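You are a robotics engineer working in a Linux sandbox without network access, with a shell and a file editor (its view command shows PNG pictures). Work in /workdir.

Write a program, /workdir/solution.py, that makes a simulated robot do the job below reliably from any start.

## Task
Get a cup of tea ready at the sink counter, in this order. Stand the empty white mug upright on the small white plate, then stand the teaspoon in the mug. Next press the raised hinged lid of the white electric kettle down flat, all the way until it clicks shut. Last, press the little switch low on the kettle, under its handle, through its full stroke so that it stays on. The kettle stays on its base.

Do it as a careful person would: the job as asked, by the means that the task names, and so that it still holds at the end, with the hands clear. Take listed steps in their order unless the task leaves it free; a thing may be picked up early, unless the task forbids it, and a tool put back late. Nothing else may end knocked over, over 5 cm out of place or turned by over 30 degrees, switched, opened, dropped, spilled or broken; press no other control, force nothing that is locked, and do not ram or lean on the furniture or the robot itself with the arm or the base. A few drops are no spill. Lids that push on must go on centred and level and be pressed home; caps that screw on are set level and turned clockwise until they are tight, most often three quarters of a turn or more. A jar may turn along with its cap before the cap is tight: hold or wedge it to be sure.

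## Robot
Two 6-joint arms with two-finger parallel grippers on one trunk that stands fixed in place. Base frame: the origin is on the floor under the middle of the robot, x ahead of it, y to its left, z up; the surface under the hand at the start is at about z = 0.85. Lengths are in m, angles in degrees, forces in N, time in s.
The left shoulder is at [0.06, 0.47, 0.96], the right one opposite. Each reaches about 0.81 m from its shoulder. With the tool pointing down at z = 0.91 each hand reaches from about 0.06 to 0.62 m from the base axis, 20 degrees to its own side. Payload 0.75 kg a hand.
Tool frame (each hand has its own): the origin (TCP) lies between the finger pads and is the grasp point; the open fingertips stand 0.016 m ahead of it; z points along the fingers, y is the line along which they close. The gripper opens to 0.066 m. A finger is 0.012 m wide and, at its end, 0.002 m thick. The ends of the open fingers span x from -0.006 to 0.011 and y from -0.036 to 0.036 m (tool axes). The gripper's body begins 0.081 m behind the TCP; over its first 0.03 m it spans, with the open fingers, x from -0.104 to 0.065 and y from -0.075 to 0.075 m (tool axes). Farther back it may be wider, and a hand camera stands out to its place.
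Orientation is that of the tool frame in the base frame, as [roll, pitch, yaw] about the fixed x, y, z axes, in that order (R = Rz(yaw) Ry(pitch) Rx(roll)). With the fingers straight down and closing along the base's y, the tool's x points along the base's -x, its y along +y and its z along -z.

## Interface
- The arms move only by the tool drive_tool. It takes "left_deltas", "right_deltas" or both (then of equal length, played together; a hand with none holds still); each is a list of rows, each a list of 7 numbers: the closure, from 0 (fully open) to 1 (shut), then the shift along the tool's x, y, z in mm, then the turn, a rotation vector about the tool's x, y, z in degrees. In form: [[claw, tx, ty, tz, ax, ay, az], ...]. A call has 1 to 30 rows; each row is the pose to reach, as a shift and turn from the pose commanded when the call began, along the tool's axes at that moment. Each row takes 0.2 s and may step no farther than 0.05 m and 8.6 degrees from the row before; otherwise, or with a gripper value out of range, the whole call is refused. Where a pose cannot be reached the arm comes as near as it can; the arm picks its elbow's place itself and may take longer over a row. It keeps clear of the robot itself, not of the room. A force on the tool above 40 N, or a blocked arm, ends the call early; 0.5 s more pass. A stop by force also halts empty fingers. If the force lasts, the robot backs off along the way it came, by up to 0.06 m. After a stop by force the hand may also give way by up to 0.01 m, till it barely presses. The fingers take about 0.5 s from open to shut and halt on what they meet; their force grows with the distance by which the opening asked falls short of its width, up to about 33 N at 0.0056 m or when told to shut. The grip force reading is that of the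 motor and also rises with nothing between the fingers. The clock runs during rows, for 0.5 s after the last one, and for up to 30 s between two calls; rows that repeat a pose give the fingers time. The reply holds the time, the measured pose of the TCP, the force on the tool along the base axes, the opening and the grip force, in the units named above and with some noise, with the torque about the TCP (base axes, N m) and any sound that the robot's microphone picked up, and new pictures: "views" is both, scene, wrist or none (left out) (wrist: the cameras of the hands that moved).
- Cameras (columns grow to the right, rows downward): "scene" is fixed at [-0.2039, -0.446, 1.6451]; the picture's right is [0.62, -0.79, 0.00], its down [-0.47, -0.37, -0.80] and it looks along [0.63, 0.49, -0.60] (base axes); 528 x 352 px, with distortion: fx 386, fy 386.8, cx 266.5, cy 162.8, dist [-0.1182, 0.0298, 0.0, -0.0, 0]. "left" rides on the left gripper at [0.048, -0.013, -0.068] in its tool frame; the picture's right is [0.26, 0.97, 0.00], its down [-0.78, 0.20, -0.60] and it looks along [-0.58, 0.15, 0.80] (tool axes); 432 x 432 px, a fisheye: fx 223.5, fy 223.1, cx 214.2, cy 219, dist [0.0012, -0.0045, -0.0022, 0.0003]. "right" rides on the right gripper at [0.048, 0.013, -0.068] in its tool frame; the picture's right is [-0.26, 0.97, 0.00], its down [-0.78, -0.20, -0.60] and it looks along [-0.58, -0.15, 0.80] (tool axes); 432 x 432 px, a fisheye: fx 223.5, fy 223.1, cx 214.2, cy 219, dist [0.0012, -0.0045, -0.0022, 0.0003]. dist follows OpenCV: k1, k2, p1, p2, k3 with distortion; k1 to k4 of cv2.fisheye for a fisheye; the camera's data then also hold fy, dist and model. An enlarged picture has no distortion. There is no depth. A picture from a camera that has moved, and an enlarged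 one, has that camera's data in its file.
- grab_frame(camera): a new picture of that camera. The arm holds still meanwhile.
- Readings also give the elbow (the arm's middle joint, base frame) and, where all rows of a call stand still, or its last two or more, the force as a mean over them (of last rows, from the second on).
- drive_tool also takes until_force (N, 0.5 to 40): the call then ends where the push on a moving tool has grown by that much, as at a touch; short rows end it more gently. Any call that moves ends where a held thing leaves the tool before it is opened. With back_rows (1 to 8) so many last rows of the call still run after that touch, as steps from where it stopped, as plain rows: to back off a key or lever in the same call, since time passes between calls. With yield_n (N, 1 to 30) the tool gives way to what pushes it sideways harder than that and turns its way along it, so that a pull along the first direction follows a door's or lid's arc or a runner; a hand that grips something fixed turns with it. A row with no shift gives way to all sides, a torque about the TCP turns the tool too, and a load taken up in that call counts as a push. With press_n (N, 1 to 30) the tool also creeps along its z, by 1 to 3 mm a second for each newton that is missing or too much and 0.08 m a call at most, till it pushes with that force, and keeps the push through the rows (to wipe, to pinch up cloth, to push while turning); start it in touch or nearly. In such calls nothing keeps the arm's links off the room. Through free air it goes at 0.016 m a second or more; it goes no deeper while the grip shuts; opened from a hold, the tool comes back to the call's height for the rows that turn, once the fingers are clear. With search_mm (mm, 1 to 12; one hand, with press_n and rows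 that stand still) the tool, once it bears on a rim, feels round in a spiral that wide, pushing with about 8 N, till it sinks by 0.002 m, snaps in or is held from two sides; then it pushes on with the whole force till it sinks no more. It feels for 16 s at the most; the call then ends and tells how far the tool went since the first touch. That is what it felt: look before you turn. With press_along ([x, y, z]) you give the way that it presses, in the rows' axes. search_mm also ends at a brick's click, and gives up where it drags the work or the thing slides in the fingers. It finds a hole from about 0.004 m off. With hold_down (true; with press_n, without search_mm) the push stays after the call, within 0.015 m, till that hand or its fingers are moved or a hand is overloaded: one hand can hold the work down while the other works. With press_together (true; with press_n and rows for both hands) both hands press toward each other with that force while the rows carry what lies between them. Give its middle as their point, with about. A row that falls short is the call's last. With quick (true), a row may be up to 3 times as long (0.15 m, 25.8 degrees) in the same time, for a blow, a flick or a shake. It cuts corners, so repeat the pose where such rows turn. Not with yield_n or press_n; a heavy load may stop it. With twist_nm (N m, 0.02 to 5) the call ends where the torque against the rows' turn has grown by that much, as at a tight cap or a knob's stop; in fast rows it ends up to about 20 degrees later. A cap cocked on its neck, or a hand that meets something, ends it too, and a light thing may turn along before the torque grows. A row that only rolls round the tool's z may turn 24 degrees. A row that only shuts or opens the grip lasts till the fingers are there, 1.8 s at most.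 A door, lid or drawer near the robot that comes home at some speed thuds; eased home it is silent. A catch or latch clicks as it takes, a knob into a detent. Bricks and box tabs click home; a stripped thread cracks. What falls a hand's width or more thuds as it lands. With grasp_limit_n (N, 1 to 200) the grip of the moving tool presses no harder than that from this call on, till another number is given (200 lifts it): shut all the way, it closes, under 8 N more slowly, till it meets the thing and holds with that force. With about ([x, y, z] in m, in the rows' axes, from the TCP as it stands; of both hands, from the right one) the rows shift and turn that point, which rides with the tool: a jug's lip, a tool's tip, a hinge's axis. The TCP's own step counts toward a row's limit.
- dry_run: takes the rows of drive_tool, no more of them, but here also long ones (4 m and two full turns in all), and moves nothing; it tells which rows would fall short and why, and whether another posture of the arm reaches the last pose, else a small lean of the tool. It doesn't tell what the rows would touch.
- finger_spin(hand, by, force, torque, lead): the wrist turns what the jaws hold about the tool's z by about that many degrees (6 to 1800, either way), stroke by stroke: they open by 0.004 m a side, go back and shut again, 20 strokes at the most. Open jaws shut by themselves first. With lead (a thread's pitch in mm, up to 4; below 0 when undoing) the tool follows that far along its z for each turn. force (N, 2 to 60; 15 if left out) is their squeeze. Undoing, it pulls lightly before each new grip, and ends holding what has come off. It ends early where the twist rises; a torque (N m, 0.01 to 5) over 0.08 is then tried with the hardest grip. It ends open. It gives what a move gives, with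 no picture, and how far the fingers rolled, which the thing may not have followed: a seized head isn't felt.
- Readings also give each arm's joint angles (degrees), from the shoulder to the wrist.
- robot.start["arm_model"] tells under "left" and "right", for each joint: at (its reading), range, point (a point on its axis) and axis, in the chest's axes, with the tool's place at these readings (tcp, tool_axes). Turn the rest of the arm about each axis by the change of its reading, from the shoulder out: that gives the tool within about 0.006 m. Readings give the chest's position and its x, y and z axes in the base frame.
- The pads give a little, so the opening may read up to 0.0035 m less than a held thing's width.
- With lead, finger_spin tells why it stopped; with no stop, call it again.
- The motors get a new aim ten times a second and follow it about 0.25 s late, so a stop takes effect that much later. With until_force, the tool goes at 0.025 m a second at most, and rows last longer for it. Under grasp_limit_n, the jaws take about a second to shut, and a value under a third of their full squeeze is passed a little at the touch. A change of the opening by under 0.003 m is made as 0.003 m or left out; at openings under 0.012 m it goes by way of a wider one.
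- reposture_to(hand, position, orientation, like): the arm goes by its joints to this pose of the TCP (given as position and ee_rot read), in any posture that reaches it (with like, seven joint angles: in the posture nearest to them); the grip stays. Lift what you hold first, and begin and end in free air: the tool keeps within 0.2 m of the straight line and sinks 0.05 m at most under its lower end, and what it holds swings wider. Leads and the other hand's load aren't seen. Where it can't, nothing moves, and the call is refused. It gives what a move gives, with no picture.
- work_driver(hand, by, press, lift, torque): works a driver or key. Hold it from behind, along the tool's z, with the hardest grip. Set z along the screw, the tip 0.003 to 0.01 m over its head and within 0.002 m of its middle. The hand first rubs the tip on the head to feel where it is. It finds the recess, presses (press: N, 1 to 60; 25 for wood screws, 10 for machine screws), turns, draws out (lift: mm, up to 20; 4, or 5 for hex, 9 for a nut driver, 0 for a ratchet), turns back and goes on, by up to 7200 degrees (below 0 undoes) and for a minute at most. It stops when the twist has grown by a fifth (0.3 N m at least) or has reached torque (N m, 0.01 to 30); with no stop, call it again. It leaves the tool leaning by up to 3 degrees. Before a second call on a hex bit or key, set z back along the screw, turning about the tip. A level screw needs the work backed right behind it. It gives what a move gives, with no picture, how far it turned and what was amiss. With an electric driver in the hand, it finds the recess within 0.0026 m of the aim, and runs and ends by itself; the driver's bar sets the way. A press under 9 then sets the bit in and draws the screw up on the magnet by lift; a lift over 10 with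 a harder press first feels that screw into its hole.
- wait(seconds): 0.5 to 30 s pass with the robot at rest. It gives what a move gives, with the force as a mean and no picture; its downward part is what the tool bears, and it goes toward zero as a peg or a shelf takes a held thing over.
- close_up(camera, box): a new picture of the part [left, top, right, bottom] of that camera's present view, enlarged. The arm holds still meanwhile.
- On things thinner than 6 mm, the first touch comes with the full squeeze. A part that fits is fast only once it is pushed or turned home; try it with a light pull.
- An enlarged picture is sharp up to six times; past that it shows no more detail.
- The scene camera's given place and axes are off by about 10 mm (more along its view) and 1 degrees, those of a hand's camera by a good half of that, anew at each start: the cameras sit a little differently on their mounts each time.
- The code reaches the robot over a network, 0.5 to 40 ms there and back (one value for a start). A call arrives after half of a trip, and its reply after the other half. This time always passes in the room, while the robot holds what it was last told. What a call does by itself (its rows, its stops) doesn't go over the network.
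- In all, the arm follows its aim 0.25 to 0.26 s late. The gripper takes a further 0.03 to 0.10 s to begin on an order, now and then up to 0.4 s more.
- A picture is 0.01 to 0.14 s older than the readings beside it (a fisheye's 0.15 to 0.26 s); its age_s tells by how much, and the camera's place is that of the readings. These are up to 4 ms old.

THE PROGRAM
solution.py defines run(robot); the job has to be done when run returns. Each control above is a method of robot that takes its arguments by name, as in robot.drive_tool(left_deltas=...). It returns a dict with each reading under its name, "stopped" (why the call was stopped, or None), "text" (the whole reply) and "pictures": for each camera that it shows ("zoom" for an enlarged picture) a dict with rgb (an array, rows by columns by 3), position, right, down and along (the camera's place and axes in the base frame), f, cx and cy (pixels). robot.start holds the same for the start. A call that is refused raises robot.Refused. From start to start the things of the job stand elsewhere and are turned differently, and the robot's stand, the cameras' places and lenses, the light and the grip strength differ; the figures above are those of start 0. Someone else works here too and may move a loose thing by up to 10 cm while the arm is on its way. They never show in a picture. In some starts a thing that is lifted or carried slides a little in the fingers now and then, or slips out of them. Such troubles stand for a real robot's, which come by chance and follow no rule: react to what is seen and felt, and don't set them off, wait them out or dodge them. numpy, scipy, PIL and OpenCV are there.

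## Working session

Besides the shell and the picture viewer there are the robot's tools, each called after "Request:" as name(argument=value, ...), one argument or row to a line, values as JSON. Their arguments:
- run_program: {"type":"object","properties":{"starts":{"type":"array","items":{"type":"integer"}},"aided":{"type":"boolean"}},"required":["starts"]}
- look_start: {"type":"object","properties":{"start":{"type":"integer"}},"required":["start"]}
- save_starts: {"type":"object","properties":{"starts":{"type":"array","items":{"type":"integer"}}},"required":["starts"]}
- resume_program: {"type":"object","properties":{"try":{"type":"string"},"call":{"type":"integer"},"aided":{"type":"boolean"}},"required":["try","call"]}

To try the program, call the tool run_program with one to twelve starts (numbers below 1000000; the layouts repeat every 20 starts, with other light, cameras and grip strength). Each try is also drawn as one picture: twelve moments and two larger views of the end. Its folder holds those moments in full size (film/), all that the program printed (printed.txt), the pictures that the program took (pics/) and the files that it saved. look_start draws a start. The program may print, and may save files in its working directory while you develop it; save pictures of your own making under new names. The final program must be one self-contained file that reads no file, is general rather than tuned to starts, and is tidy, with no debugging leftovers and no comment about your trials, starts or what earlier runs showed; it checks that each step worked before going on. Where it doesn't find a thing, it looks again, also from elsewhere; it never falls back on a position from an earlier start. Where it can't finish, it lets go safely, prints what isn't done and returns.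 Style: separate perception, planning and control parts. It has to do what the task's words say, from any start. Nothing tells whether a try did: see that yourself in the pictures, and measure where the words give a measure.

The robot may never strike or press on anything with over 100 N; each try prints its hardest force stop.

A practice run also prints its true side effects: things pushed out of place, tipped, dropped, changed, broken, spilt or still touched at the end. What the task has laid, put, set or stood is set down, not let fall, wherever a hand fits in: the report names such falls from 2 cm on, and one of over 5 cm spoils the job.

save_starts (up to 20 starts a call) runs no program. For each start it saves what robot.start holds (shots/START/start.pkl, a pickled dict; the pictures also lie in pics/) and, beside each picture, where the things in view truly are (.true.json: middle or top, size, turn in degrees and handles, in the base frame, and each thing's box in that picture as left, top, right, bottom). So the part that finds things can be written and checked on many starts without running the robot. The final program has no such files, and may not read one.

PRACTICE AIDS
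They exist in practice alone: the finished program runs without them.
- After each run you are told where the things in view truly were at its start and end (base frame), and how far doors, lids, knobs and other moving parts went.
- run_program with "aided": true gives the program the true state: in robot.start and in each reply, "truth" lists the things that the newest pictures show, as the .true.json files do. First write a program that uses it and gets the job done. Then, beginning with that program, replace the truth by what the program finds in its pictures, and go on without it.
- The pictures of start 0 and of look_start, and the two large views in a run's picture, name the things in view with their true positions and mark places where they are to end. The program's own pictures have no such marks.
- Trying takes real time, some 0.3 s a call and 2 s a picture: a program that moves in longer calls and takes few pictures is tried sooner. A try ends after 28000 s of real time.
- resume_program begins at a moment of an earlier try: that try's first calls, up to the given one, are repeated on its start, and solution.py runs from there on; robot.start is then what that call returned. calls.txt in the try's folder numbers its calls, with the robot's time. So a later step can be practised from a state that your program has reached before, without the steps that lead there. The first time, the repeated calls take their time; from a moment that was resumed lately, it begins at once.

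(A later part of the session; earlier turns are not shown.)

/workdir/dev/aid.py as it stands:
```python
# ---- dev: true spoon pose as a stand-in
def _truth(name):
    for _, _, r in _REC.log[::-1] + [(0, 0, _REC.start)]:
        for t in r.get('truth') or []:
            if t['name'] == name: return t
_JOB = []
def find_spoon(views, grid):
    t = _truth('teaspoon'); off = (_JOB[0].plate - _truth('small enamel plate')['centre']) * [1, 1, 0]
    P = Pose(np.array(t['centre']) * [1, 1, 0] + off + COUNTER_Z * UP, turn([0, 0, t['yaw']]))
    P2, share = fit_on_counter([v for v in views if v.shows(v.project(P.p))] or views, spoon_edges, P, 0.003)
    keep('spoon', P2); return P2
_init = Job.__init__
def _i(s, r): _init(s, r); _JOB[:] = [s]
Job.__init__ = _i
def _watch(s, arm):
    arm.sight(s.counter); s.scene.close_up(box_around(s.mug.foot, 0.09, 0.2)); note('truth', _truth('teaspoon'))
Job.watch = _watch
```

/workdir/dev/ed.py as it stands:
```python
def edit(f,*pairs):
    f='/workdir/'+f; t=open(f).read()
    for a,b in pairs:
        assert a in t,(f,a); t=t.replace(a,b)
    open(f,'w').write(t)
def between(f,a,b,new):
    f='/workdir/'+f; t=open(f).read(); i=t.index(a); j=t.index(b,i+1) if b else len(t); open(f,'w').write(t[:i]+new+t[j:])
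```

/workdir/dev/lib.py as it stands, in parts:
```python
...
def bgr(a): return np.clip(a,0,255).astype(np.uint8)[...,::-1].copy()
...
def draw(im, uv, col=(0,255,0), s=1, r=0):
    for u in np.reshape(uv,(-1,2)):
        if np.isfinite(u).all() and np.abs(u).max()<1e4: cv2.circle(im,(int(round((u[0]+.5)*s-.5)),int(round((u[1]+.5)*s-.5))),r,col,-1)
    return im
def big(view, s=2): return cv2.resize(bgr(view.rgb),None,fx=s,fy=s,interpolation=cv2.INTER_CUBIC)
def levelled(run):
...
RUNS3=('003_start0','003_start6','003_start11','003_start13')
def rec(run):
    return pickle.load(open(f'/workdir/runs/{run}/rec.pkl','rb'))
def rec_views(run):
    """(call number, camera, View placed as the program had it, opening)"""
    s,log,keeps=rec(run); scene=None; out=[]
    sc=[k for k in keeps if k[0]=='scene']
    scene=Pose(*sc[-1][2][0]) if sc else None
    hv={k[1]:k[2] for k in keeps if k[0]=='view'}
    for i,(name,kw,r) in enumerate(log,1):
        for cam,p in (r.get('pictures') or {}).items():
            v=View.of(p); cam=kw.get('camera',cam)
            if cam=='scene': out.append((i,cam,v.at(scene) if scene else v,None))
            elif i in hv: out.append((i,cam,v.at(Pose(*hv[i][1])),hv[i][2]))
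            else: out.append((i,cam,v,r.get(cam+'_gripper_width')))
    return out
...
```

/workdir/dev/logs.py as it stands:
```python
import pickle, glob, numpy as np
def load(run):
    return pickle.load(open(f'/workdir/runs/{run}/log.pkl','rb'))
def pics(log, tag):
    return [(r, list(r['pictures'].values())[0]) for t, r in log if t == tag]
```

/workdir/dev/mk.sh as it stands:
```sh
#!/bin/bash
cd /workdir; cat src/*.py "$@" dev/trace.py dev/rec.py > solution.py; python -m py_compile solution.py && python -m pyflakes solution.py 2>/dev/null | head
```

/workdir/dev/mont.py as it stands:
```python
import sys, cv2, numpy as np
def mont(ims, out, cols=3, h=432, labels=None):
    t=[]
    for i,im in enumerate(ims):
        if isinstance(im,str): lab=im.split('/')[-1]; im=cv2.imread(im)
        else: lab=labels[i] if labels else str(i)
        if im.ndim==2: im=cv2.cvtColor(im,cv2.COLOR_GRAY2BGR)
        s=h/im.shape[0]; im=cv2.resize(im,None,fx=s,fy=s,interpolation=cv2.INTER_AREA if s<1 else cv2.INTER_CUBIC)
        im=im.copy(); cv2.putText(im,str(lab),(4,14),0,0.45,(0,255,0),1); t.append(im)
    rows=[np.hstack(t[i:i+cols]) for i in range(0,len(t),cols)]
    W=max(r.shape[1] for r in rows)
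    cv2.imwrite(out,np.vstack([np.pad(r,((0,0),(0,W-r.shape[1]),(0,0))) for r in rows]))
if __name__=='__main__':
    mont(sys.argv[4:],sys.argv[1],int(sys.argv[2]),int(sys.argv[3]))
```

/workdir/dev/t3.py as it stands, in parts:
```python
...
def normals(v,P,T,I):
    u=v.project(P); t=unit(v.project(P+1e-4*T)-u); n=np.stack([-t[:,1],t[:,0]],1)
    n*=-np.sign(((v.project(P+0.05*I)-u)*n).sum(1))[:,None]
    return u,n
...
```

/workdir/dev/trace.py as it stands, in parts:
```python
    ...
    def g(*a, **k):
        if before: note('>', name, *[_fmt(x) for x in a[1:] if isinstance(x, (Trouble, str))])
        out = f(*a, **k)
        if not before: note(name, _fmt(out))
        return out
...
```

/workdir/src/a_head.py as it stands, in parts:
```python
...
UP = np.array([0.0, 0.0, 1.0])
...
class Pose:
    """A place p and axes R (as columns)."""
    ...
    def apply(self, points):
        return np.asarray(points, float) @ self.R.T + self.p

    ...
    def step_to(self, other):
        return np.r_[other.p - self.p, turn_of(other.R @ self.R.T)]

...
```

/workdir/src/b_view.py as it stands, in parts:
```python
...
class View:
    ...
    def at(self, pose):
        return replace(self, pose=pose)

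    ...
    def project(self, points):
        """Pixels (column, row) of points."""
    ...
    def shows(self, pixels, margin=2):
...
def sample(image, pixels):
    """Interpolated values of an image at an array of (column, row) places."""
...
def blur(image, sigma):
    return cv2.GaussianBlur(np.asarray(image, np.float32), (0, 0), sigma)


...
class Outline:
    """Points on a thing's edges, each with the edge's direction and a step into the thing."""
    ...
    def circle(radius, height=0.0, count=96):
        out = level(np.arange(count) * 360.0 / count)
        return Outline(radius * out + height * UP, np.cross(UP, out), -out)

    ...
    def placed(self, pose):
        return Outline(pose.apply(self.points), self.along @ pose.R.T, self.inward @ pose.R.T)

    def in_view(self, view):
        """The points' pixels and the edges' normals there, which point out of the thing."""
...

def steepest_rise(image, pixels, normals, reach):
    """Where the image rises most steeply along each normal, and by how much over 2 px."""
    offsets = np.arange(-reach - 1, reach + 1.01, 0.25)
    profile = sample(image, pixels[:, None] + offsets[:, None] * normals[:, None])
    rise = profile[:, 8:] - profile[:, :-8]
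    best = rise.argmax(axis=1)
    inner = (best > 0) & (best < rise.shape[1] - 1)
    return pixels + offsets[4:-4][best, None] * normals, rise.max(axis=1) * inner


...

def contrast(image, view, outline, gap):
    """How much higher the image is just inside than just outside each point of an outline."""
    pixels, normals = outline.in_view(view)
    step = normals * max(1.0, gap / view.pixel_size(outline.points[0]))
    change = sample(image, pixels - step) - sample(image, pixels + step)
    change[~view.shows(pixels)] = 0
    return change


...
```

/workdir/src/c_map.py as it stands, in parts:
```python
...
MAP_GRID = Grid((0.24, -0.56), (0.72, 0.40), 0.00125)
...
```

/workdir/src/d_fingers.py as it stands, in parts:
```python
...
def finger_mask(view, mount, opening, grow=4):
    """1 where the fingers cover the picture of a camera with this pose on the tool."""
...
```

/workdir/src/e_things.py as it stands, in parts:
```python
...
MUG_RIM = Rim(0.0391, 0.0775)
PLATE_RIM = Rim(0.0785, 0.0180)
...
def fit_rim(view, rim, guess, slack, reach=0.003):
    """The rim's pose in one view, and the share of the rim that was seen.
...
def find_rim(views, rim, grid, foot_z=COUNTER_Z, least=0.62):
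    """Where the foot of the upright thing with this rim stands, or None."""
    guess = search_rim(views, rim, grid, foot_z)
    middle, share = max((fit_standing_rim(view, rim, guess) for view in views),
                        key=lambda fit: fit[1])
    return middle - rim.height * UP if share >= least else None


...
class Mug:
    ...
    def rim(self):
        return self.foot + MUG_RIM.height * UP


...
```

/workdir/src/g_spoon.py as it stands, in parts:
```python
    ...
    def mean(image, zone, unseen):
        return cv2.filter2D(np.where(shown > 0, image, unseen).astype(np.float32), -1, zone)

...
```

Request:
run_program(
  starts=[0,5],
  aided=true,
)

```text
start 0: the program ran to its end; ended at 68 s after 39 calls; force stops 0; side effects: none; picture: runs/006_start0/film.png
truly, at the start (base frame, m): white mug middle [0.47, 0.12, 0.889], turned -60.0 degrees; small enamel plate middle [0.354, -0.099, 0.86], turned -104.0 degrees; teaspoon middle [0.464, -0.325, 0.853], turned 132.0 degrees; grounds mug top [0.461, 0.136, 0.856], turned -60.0 degrees; kettle lid middle [0.593, -0.125, 1.119], turned to 82.0 degrees (shut 0.0, open 82.0); kettle switch middle [0.602, -0.177, 0.889], turned to 0.0 degrees (shut 0.0, open 14.0); water jug middle [0.416, -0.6, 0.925], turned 0.0 degrees; sponge middle [0.281, -0.379, 0.87]; sink tap middle [0.603, 0.46, 1.053], turned to 0.0 degrees (shut 0.0, open 120.0); immersion heater middle [0.448, -0.48, 0.867], turned 180.0 degrees; coffee bean jar lid middle [0.26, -0.76, 0.964], turned -90.0 degrees; coffee bean jar middle [0.26, -0.76, 0.909], turned -90.0 degrees; sink blind winder middle [0.652, -0.426, 1.344], turned to 0.0 degrees (shut 0.0, open 1440.0); immersion heater plug middle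 [0.688, -0.55, 1.0], turned -90.0 degrees; kettle base plug middle [0.688, -0.36, 1.0], turned -90.0 degrees; immersion heater switch middle [0.67, -0.66, 0.993], turned to -0.0 degrees (shut 0.0, open 55.0)
truly, at the end (base frame, m): white mug middle [0.384, 0.12, 0.889], turned -63.0 degrees; small enamel plate middle [0.354, -0.099, 0.86], turned -104.0 degrees; teaspoon middle [0.464, -0.325, 0.853], turned 132.0 degrees; grounds mug top [0.375, 0.137, 0.856], turned -63.0 degrees; kettle lid middle [0.593, -0.125, 1.119], turned to 82.0 degrees (shut 0.0, open 82.0); kettle switch middle [0.602, -0.177, 0.889], turned to 0.0 degrees (shut 0.0, open 14.0); water jug middle [0.416, -0.6, 0.925], turned 0.0 degrees; sponge middle [0.281, -0.379, 0.87]; sink tap middle [0.603, 0.46, 1.053], turned to 0.0 degrees (shut 0.0, open 120.0); immersion heater middle [0.448, -0.48, 0.867], turned 180.0 degrees; coffee bean jar lid middle [0.26, -0.76, 0.964], turned -90.0 degrees; coffee bean jar middle [0.26, -0.76, 0.909], turned -90.0 degrees; sink blind winder middle [0.652, -0.426, 1.344], turned to 0.0 degrees (shut 0.0, open 1440.0); immersion heater plug middle [0.688, -0.55, 1.0], turned -90.0 degrees; kettle base plug middle [0.688, -0.36, 1.0], turned -90.0 degrees; immersion heater switch middle [0.67, -0.66, 0.993], turned to -0.0 degrees (shut 0.0, open 55.0)
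truly, parts that move: kettle lid turns from 0 (shut) to 82 (open) degrees: 82 at the start, 82 to 82 on the way, 82 at the end; kettle switch turns from 0 (shut) to 14 (open) degrees: 0 at the start, 0 to 0 on the way, 0 at the end; sink tap turns from 0 (shut) to 120 (open) degrees: 0 at the start, 0 to 0 on the way, 0 at the end; sink blind winder turns from 0 (shut) to 1440 (open) degrees: 0 at the start, 0 to 0 on the way, 0 at the end; immersion heater switch turns from 0 (shut) to 55 (open) degrees: -0 at the start, -0 to -0 on the way, -0 at the end
Not done, because the mug is not where it was: standing the mug on the plate; standing the spoon in the mug; shutting the kettle's lid; switching the kettle on

start 5: the program ran to its end; ended at 70 s after 44 calls; force stops 0; side effects: grounds mug is still touched; picture: runs/006_start5/film.png
truly, at the start (base frame, m): white mug middle [0.5, 0.181, 0.889], turned -91.0 degrees; small enamel plate middle [0.355, 0.035, 0.859], turned -76.0 degrees; teaspoon middle [0.445, -0.275, 0.853], turned 3.0 degrees; grounds mug top [0.5, 0.2, 0.856], turned -91.0 degrees; kettle lid middle [0.593, -0.075, 1.119], turned to 82.0 degrees (shut 0.0, open 82.0); kettle switch middle [0.602, -0.127, 0.889], turned to 0.0 degrees (shut 0.0, open 14.0); water jug middle [0.416, -0.55, 0.925], turned 0.0 degrees; coffee bean jar lid middle [0.26, -0.71, 0.964], turned -90.0 degrees; sponge middle [0.281, -0.329, 0.87]; sink tap middle [0.603, 0.51, 1.053], turned to 0.0 degrees (shut 0.0, open 120.0); immersion heater middle [0.448, -0.43, 0.867], turned 180.0 degrees; coffee bean jar middle [0.26, -0.71, 0.909], turned -90.0 degrees; sink blind winder middle [0.652, -0.376, 1.344], turned to 0.0 degrees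 (shut 0.0, open 1440.0); immersion heater plug middle [0.688, -0.5, 1.0], turned -90.0 degrees; ground coffee jar lid middle [0.25, -0.82, 0.934], turned -90.0 degrees; immersion heater switch middle [0.67, -0.61, 0.993], turned to -0.0 degrees (shut 0.0, open 55.0)
truly, at the end (base frame, m): white mug middle [0.294, 0.524, 1.131], turned 143.0 degrees; small enamel plate middle [0.355, 0.035, 0.859], turned -76.0 degrees; teaspoon middle [0.445, -0.275, 0.853], turned 3.0 degrees; kettle lid middle [0.593, -0.075, 1.119], turned to 82.0 degrees (shut 0.0, open 82.0); kettle switch middle [0.602, -0.127, 0.889], turned to 0.0 degrees (shut 0.0, open 14.0); water jug middle [0.416, -0.55, 0.925], turned 0.0 degrees; coffee bean jar lid middle [0.26, -0.71, 0.964], turned -90.0 degrees; sponge middle [0.281, -0.329, 0.87]; sink tap middle [0.603, 0.51, 1.053], turned to 0.0 degrees (shut 0.0, open 120.0); immersion heater middle [0.448, -0.43, 0.867], turned 180.0 degrees; coffee bean jar middle [0.26, -0.71, 0.909], turned -90.0 degrees; sink blind winder middle [0.652, -0.376, 1.344], turned to 0.0 degrees (shut 0.0, open 1440.0); immersion heater plug middle [0.688, -0.5, 1.0], turned -90.0 degrees; ground coffee jar lid middle [0.25, -0.82, 0.934], turned -90.0 degrees; immersion heater switch middle [0.67, -0.61, 0.993], turned to -0.0 degrees (shut 0.0, open 55.0); kettle base plug middle [0.688, -0.31, 1.0], turned -90.0 degrees
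truly, parts that move: kettle lid turns from 0 (shut) to 82 (open) degrees: 82 at the start, 82 to 82 on the way, 82 at the end; kettle switch turns from 0 (shut) to 14 (open) degrees: 0 at the start, 0 to 0 on the way, 0 at the end; sink tap turns from 0 (shut) to 120 (open) degrees: 0 at the start, 0 to 0 on the way, 0 at the end; sink blind winder turns from 0 (shut) to 1440 (open) degrees: 0 at the start, 0 to 0 on the way, 0 at the end; immersion heater switch turns from 0 (shut) to 55 (open) degrees: -0 at the start, -0 to -0 on the way, -0 at the end
Not done, because the mug is not in the hand: standing the mug on the plate; standing the spoon in the mug; shutting the kettle's lid; switching the kettle on
```

```bash
cd /workdir
cat > dev/pv.py <<'E'
import sys
exec(open('/workdir/dev/lib.py').read())
run=sys.argv[1]; vs=rec_views(run)
if len(sys.argv)<3: print([(i,c[0]) for i,c,v,o in vs]); sys.exit()
want=[int(x) for x in sys.argv[2].split(',')]
sel=[(i,v) for i,c,v,o in vs if i in want]
mont([bgr(v.rgb) for i,v in sel],'/workdir/view/a.png',int(sys.argv[3]) if len(sys.argv)>3 else 4,int(sys.argv[4]) if len(sys.argv)>4 else 400,[i for i,v in sel])
E
cat runs/006_start0/notes.txt runs/006_start5/notes.txt; python dev/pv.py 006_start5
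```

```text
[3] mount [1.3, 1.8, 1.5, 0.1, -0.6, 0.0]
[7] mount [1.5, -8.3, 3.6, -0.7, -0.2, -0.2]
[14] scene [-5.4, -9.1, 7.7, 0.7, 0.5, -0.3]
[14] find_jug_flank -0.556
[16] refine_kettle P[581.3, -73.3, 850.0]h-82z[0.0, 0.0, 1.0]
[16] find_kettle P[581.3, -73.3, 850.0]h-82z[0.0, 0.0, 1.0]
[16] > stand_mug_on_plate
[16]   rim plate [353.7, -98.1, 850.0] [0.7, 1.0, 0.26]
[16]   rim mug  [0.3, 0.34, 0.24]
[16] find_mug None
[16]   rim mug  [0.0, 0.57, 1.0]
[16] find_mug Mug[460.3, 134.3, 850.0] 300.0
[16] plan_mug_onto_plate Move left tilt 25 y+1 top -10 -33 m0.84
[23]   sight l 463 [-3, 1, -5, -1, 2, -1] tip [468, 168, 996] open 66.0
[23]   rim mug  [0.91]
[23] find_mug Mug[459.8, 133.9, 850.0] None
[32]   sight l 266 [1, 0, 0, 0, 0, 0] tip [472, 170, 950] open 34.0
[32]   rim mug  [0.55]
[32] find_mug Mug[517.6, 130.2, 850.0] None
[32] > recover the mug is not where it was
[32] > withdraw
[3] mount [4.1, -0.8, -3.3, 0.2, 0.3, -0.5]
[7] mount [-1.2, 2.1, -0.9, -0.2, -0.8, -0.2]
[14] scene [-0.4, -6.2, 2.6, 1.4, 0.3, -0.0]
[14] find_jug_flank -0.506
[16] refine_kettle P[582.2, -26.1, 850.0]h-81z[0.0, 0.0, 1.0]
[16] find_kettle P[582.2, -26.1, 850.0]h-81z[0.0, 0.0, 1.0]
[16] > stand_mug_on_plate
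[16]   rim plate [355.5, 33.4, 850.0] [0.42, 1.0, 0.52]
[16]   rim mug  [0.0, 0.16, 0.16]
[16] find_mug None
[16]   rim mug  [0.0, 0.0, 1.0]
[16] find_mug Mug[500.3, 197.2, 850.0] None
[16] plan_mug_onto_plate Move left tilt 25 y+1 top -52 -76 m0.91
[22]   sight l 356 [-1, 0, -1, -2, 2, 1] tip [532, 216, 999] open 66.1
[22]   rim mug  [0.85]
[22] find_mug Mug[499.4, 196.7, 850.0] None
[30]   sight l 232 [0, 0, 0, 0, 0, 0] tip [531, 215, 950] open 33.9
[30]   rim mug  [0.71]
[30] find_mug Mug[499.3, 196.6, 850.0] None
[34]   sight l 148 [0, 0, 0, 0, 0, 0] tip [530, 214, 907] open 33.9
[34]   rim mug  [0.64]
[34] find_mug Mug[498.9, 196.0, 850.0] None
[38]   sight l 169 [0, 0, 0, 0, 0, 0] tip [529, 217, 931] open 5.3
[38] held None moved None 0.44 19
[38] > recover the mug is not in the hand
[38] > withdraw
[(3, 'r'), (7, 'l'), (12, 's'), (13, 's'), (14, 's'), (15, 's'), (16, 's'), (22, 'l'), (30, 'l'), (34, 'l'), (38, 'l')]
```

```bash
cd /workdir && python - <<'E'
exec(open('/workdir/dev/lib.py').read())
ims=[bgr(v.rgb) for i,c,v,o in rec_views('006_start0') if i in (23,32)]+[bgr(v.rgb) for i,c,v,o in rec_views('006_start5') if i in (22,30,34,38)]
mont(ims,'/workdir/view/a.png',3,520)
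E
```

```text
(no output)
```

View /workdir/view/a.png

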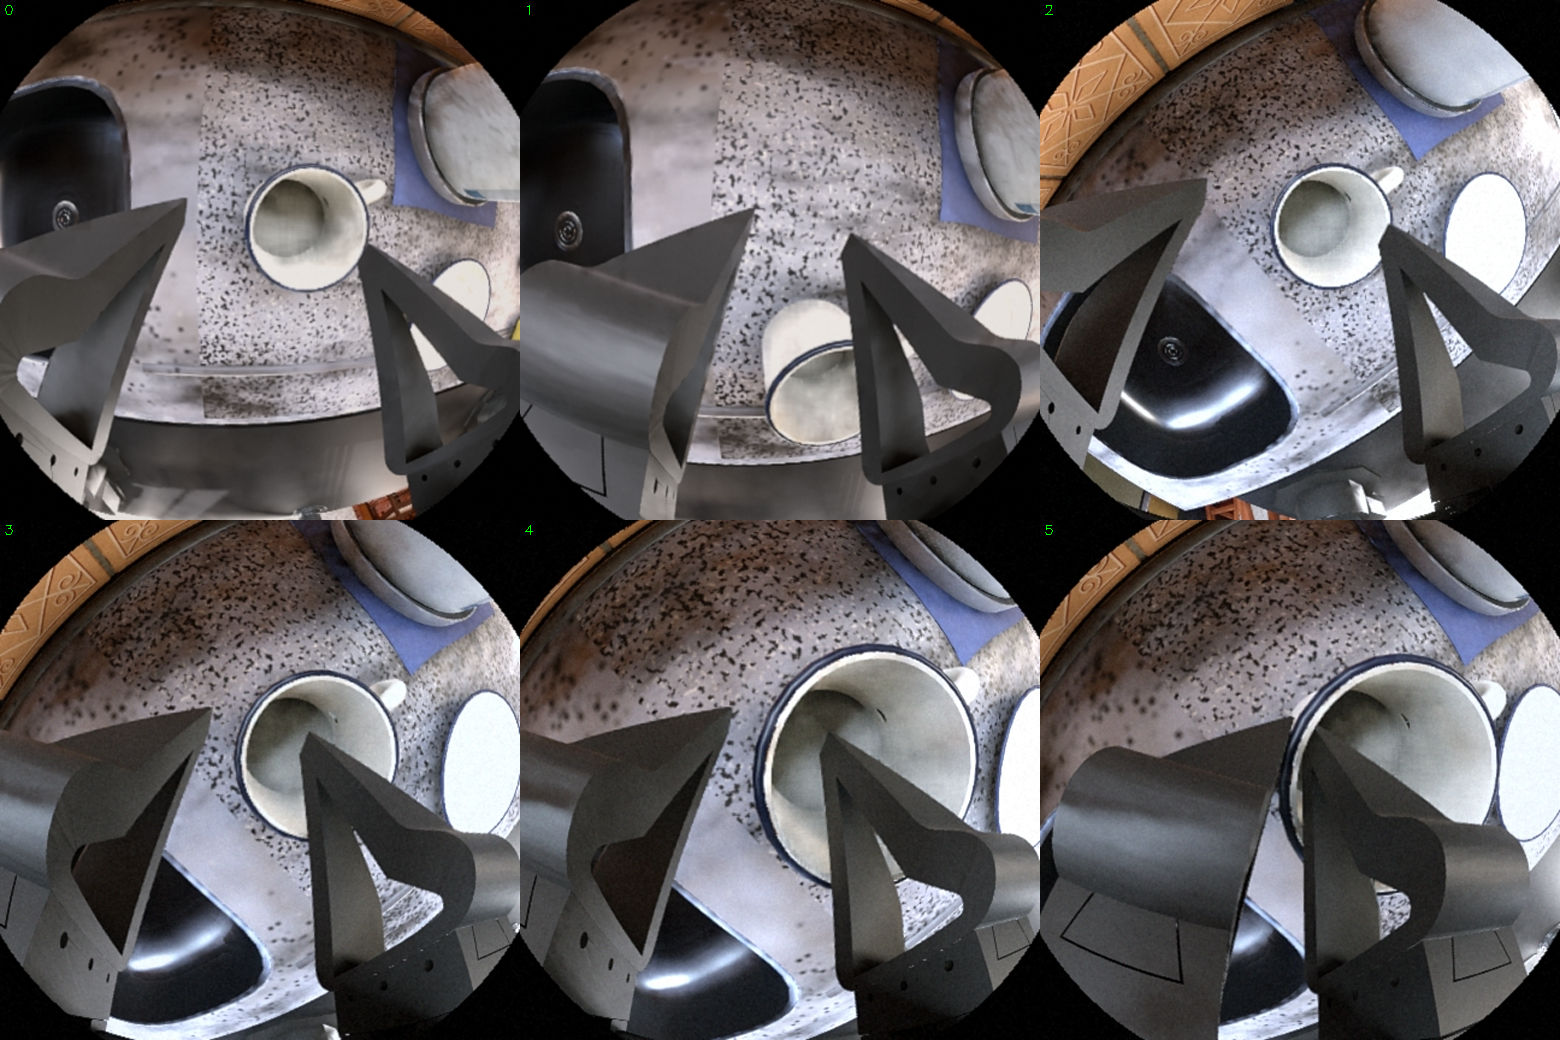

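```bash
cd /workdir && python - <<'E'
exec(open('dev/ed.py').read())
between('src/b_view.py','def steepest_rise','def contrast','''def profiles(image, pixels, normals, reach):
    """Offsets along the normals, and the image's change over 2 px there, evened out sideways."""
    offsets = np.arange(-reach - 1, reach + 1.01, 0.25)
    across = pixels[:, None] + offsets[:, None] * normals[:, None]
    along = normals[:, None, ::-1] * [1, -1]
    profile = np.mean([sample(image, across + k * along) for k in (-3, -1.5, 0, 1.5, 3)], axis=0)
    return offsets[4:-4], profile[:, 8:] - profile[:, :-8]


def strongest(strength, offsets, pixels, normals):
    best = strength.argmax(axis=1)
    inner = (best > 0) & (best < len(offsets) - 1)
    return pixels + offsets[best, None] * normals, strength.max(axis=1) * inner


def steepest_rise(image, pixels, normals, reach):
    """Where a grey image rises most steeply along each normal, and by how much."""
    offsets, change = profiles(image, pixels, normals, reach)
    return strongest(change, offsets, pixels, normals)


def strongest_change(colours, pixels, normals, reach):
    """Where the colour changes most along each normal, and by how much."""
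    offsets, change = profiles(colours, pixels, normals, reach)
    return strongest(np.linalg.norm(change, axis=-1), offsets, pixels, normals)


''')
edit('dev/lib.py',("out.append((i,cam,v.at(Pose(*hv[i][1])),hv[i][2]))","out.append((i,cam,replace(v.at(Pose(*hv[i][1])),hidden=finger_mask(v,mounts[cam],hv[i][2]) if cam in mounts else None),hv[i][2]))"),
("    hv={k[1]","    mounts={k[2][0]:Pose(*k[2][1]) for k in keeps if k[0]=='mount'}\n    hv={k[1]"))
E
cat > dev/t20.py <<'E'
exec(open('/workdir/dev/lib.py').read())
V0={i:v for i,c,v,o in rec_views('006_start0')}; V5={i:v for i,c,v,o in rec_views('006_start5')}
def stats(v,rim,pose):
    o=Outline.circle(rim.radius); px,n=o.placed(pose).in_view(v); g=blur(v.rgb[...,:2].mean(2),0.6)
    e,d=steepest_rise(-g,px,n,2.0); ok=v.shows(e,3); r=(d/(sample(g,e)+15))[ok]
    return int(ok.sum()),np.percentile(r,[10,25,50,75,90]).round(2),np.percentile(np.linalg.norm(e-px,axis=1)[ok],[50,75]).round(1)
I=np.eye(3); H=.85+MUG_RIM.height
for tag,v,p in (('scene',V0[14],[.4603,.1343,H]),('h23',V0[23],[.4603,.1343,H]),('false',V0[32],[.5176,.1302,H]),('moved',V0[32],[.375,.135,H]),('s5',V5[14],[.5,.197,H]),('h30',V5[30],[.499,.197,H]),('h34',V5[34],[.499,.196,H])):
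    P,sh=fit_rim(v,MUG_RIM,Pose(np.array(p),I),[.008,.008,.008,1]); print(tag,round(sh,2),P.p,stats(v,MUG_RIM,P))
for tag,v,p in (('plate s',V0[13],[.3537,-.0981,.868]),('plate h',V5[22],[.3555,.0334,.868]),('plate h',V0[23],[.3537,-.0981,.868])):
    P,sh=fit_rim(v,PLATE_RIM,Pose(np.array(p),I),[.008,.008,.008,1]); print(tag,round(sh,2),P.p,stats(v,PLATE_RIM,P))
for run in RUNS3[1:2]:
    s,log,pose,tl,hv=levelled(run); f=find_rim(tl,MUG_RIM,MAP_GRID)
    for v in (tl[2],hv[7][2],hv[10][2]):
        P,sh=fit_rim(v,MUG_RIM,Pose(f+MUG_RIM.height*UP,I),[.008,.008,.008,1]); print(run,round(sh,2),stats(v,MUG_RIM,P))
v=V5[38]; g=Pose(np.array([.498,.199,H+.024]),I); P,sh=fit_rim(v,MUG_RIM,g,[.01,.01,.01,12],0.004); print(g.step_to(P),sh,stats(v,MUG_RIM,P))
im=big(v,2); draw(im,v.project(g.apply(Outline.circle(MUG_RIM.radius).points)),(0,0,255),2,1); draw(im,v.project(P.apply(Outline.circle(MUG_RIM.radius).points)),(0,255,0),2,1)
im[cv2.resize(v.hidden,None,fx=2,fy=2)>.5]//=2; cv2.imwrite('/workdir/view/a.png',im[150:700,300:850])
E
rm view/a.png; python dev/t20.py
```

```text
scene 1.0 [0.469 0.142 0.918] (96, array([0.55, 0.64, 0.71, 0.83, 1.09]), array([0. , 0.3]))
h23 0.91 [0.46  0.133 0.926] (87, array([0.48, 0.52, 0.57, 0.64, 0.7 ]), array([0. , 0.1]))
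false 0.54 [0.518 0.129 0.925] (96, array([0.  , 0.  , 0.08, 0.14, 0.22]), array([1., 2.]))
moved 0.57 [0.373 0.134 0.926] (55, array([0.37, 0.42, 0.61, 0.75, 0.79]), array([0., 0.]))
s5 1.0 [0.501 0.199 0.925] (96, array([0.6 , 0.64, 0.69, 0.78, 0.89]), array([0., 0.]))
h30 0.71 [0.499 0.197 0.928] (68, array([0.66, 0.74, 0.79, 0.84, 0.9 ]), array([0. , 0.1]))
h34 0.64 [0.499 0.196 0.928] (61, array([0.79, 0.81, 0.86, 0.92, 1.01]), array([0.2, 0.3]))
plate s 1.0 [ 0.361 -0.093  0.857] (96, array([0.64, 0.7 , 0.8 , 0.93, 1.07]), array([0. , 0.2]))
plate h 0.55 [0.355 0.033 0.868] (53, array([0.38, 0.44, 0.52, 0.58, 0.64]), array([0., 0.]))
plate h 0.22 [ 0.352 -0.099  0.867] (21, array([0.36, 0.37, 0.58, 0.63, 0.67]), array([0., 0.]))
003_start6 1.0 (96, array([0.85, 0.91, 0.99, 1.12, 1.29]), array([0., 0.]))
003_start6 0.75 (96, array([-0.  ,  0.13,  0.53,  0.71,  0.91]), array([0. , 0.5]))
003_start6 1.0 (96, array([0.59, 0.65, 0.71, 0.81, 0.9 ]), array([0.2, 0.3]))
[-0.003  0.001  0.002  1.025 -0.754  0.   ] 0.4270833333333333 (41, array([0.77, 0.8 , 0.89, 0.94, 0.99]), array([0. , 0.2]))
```

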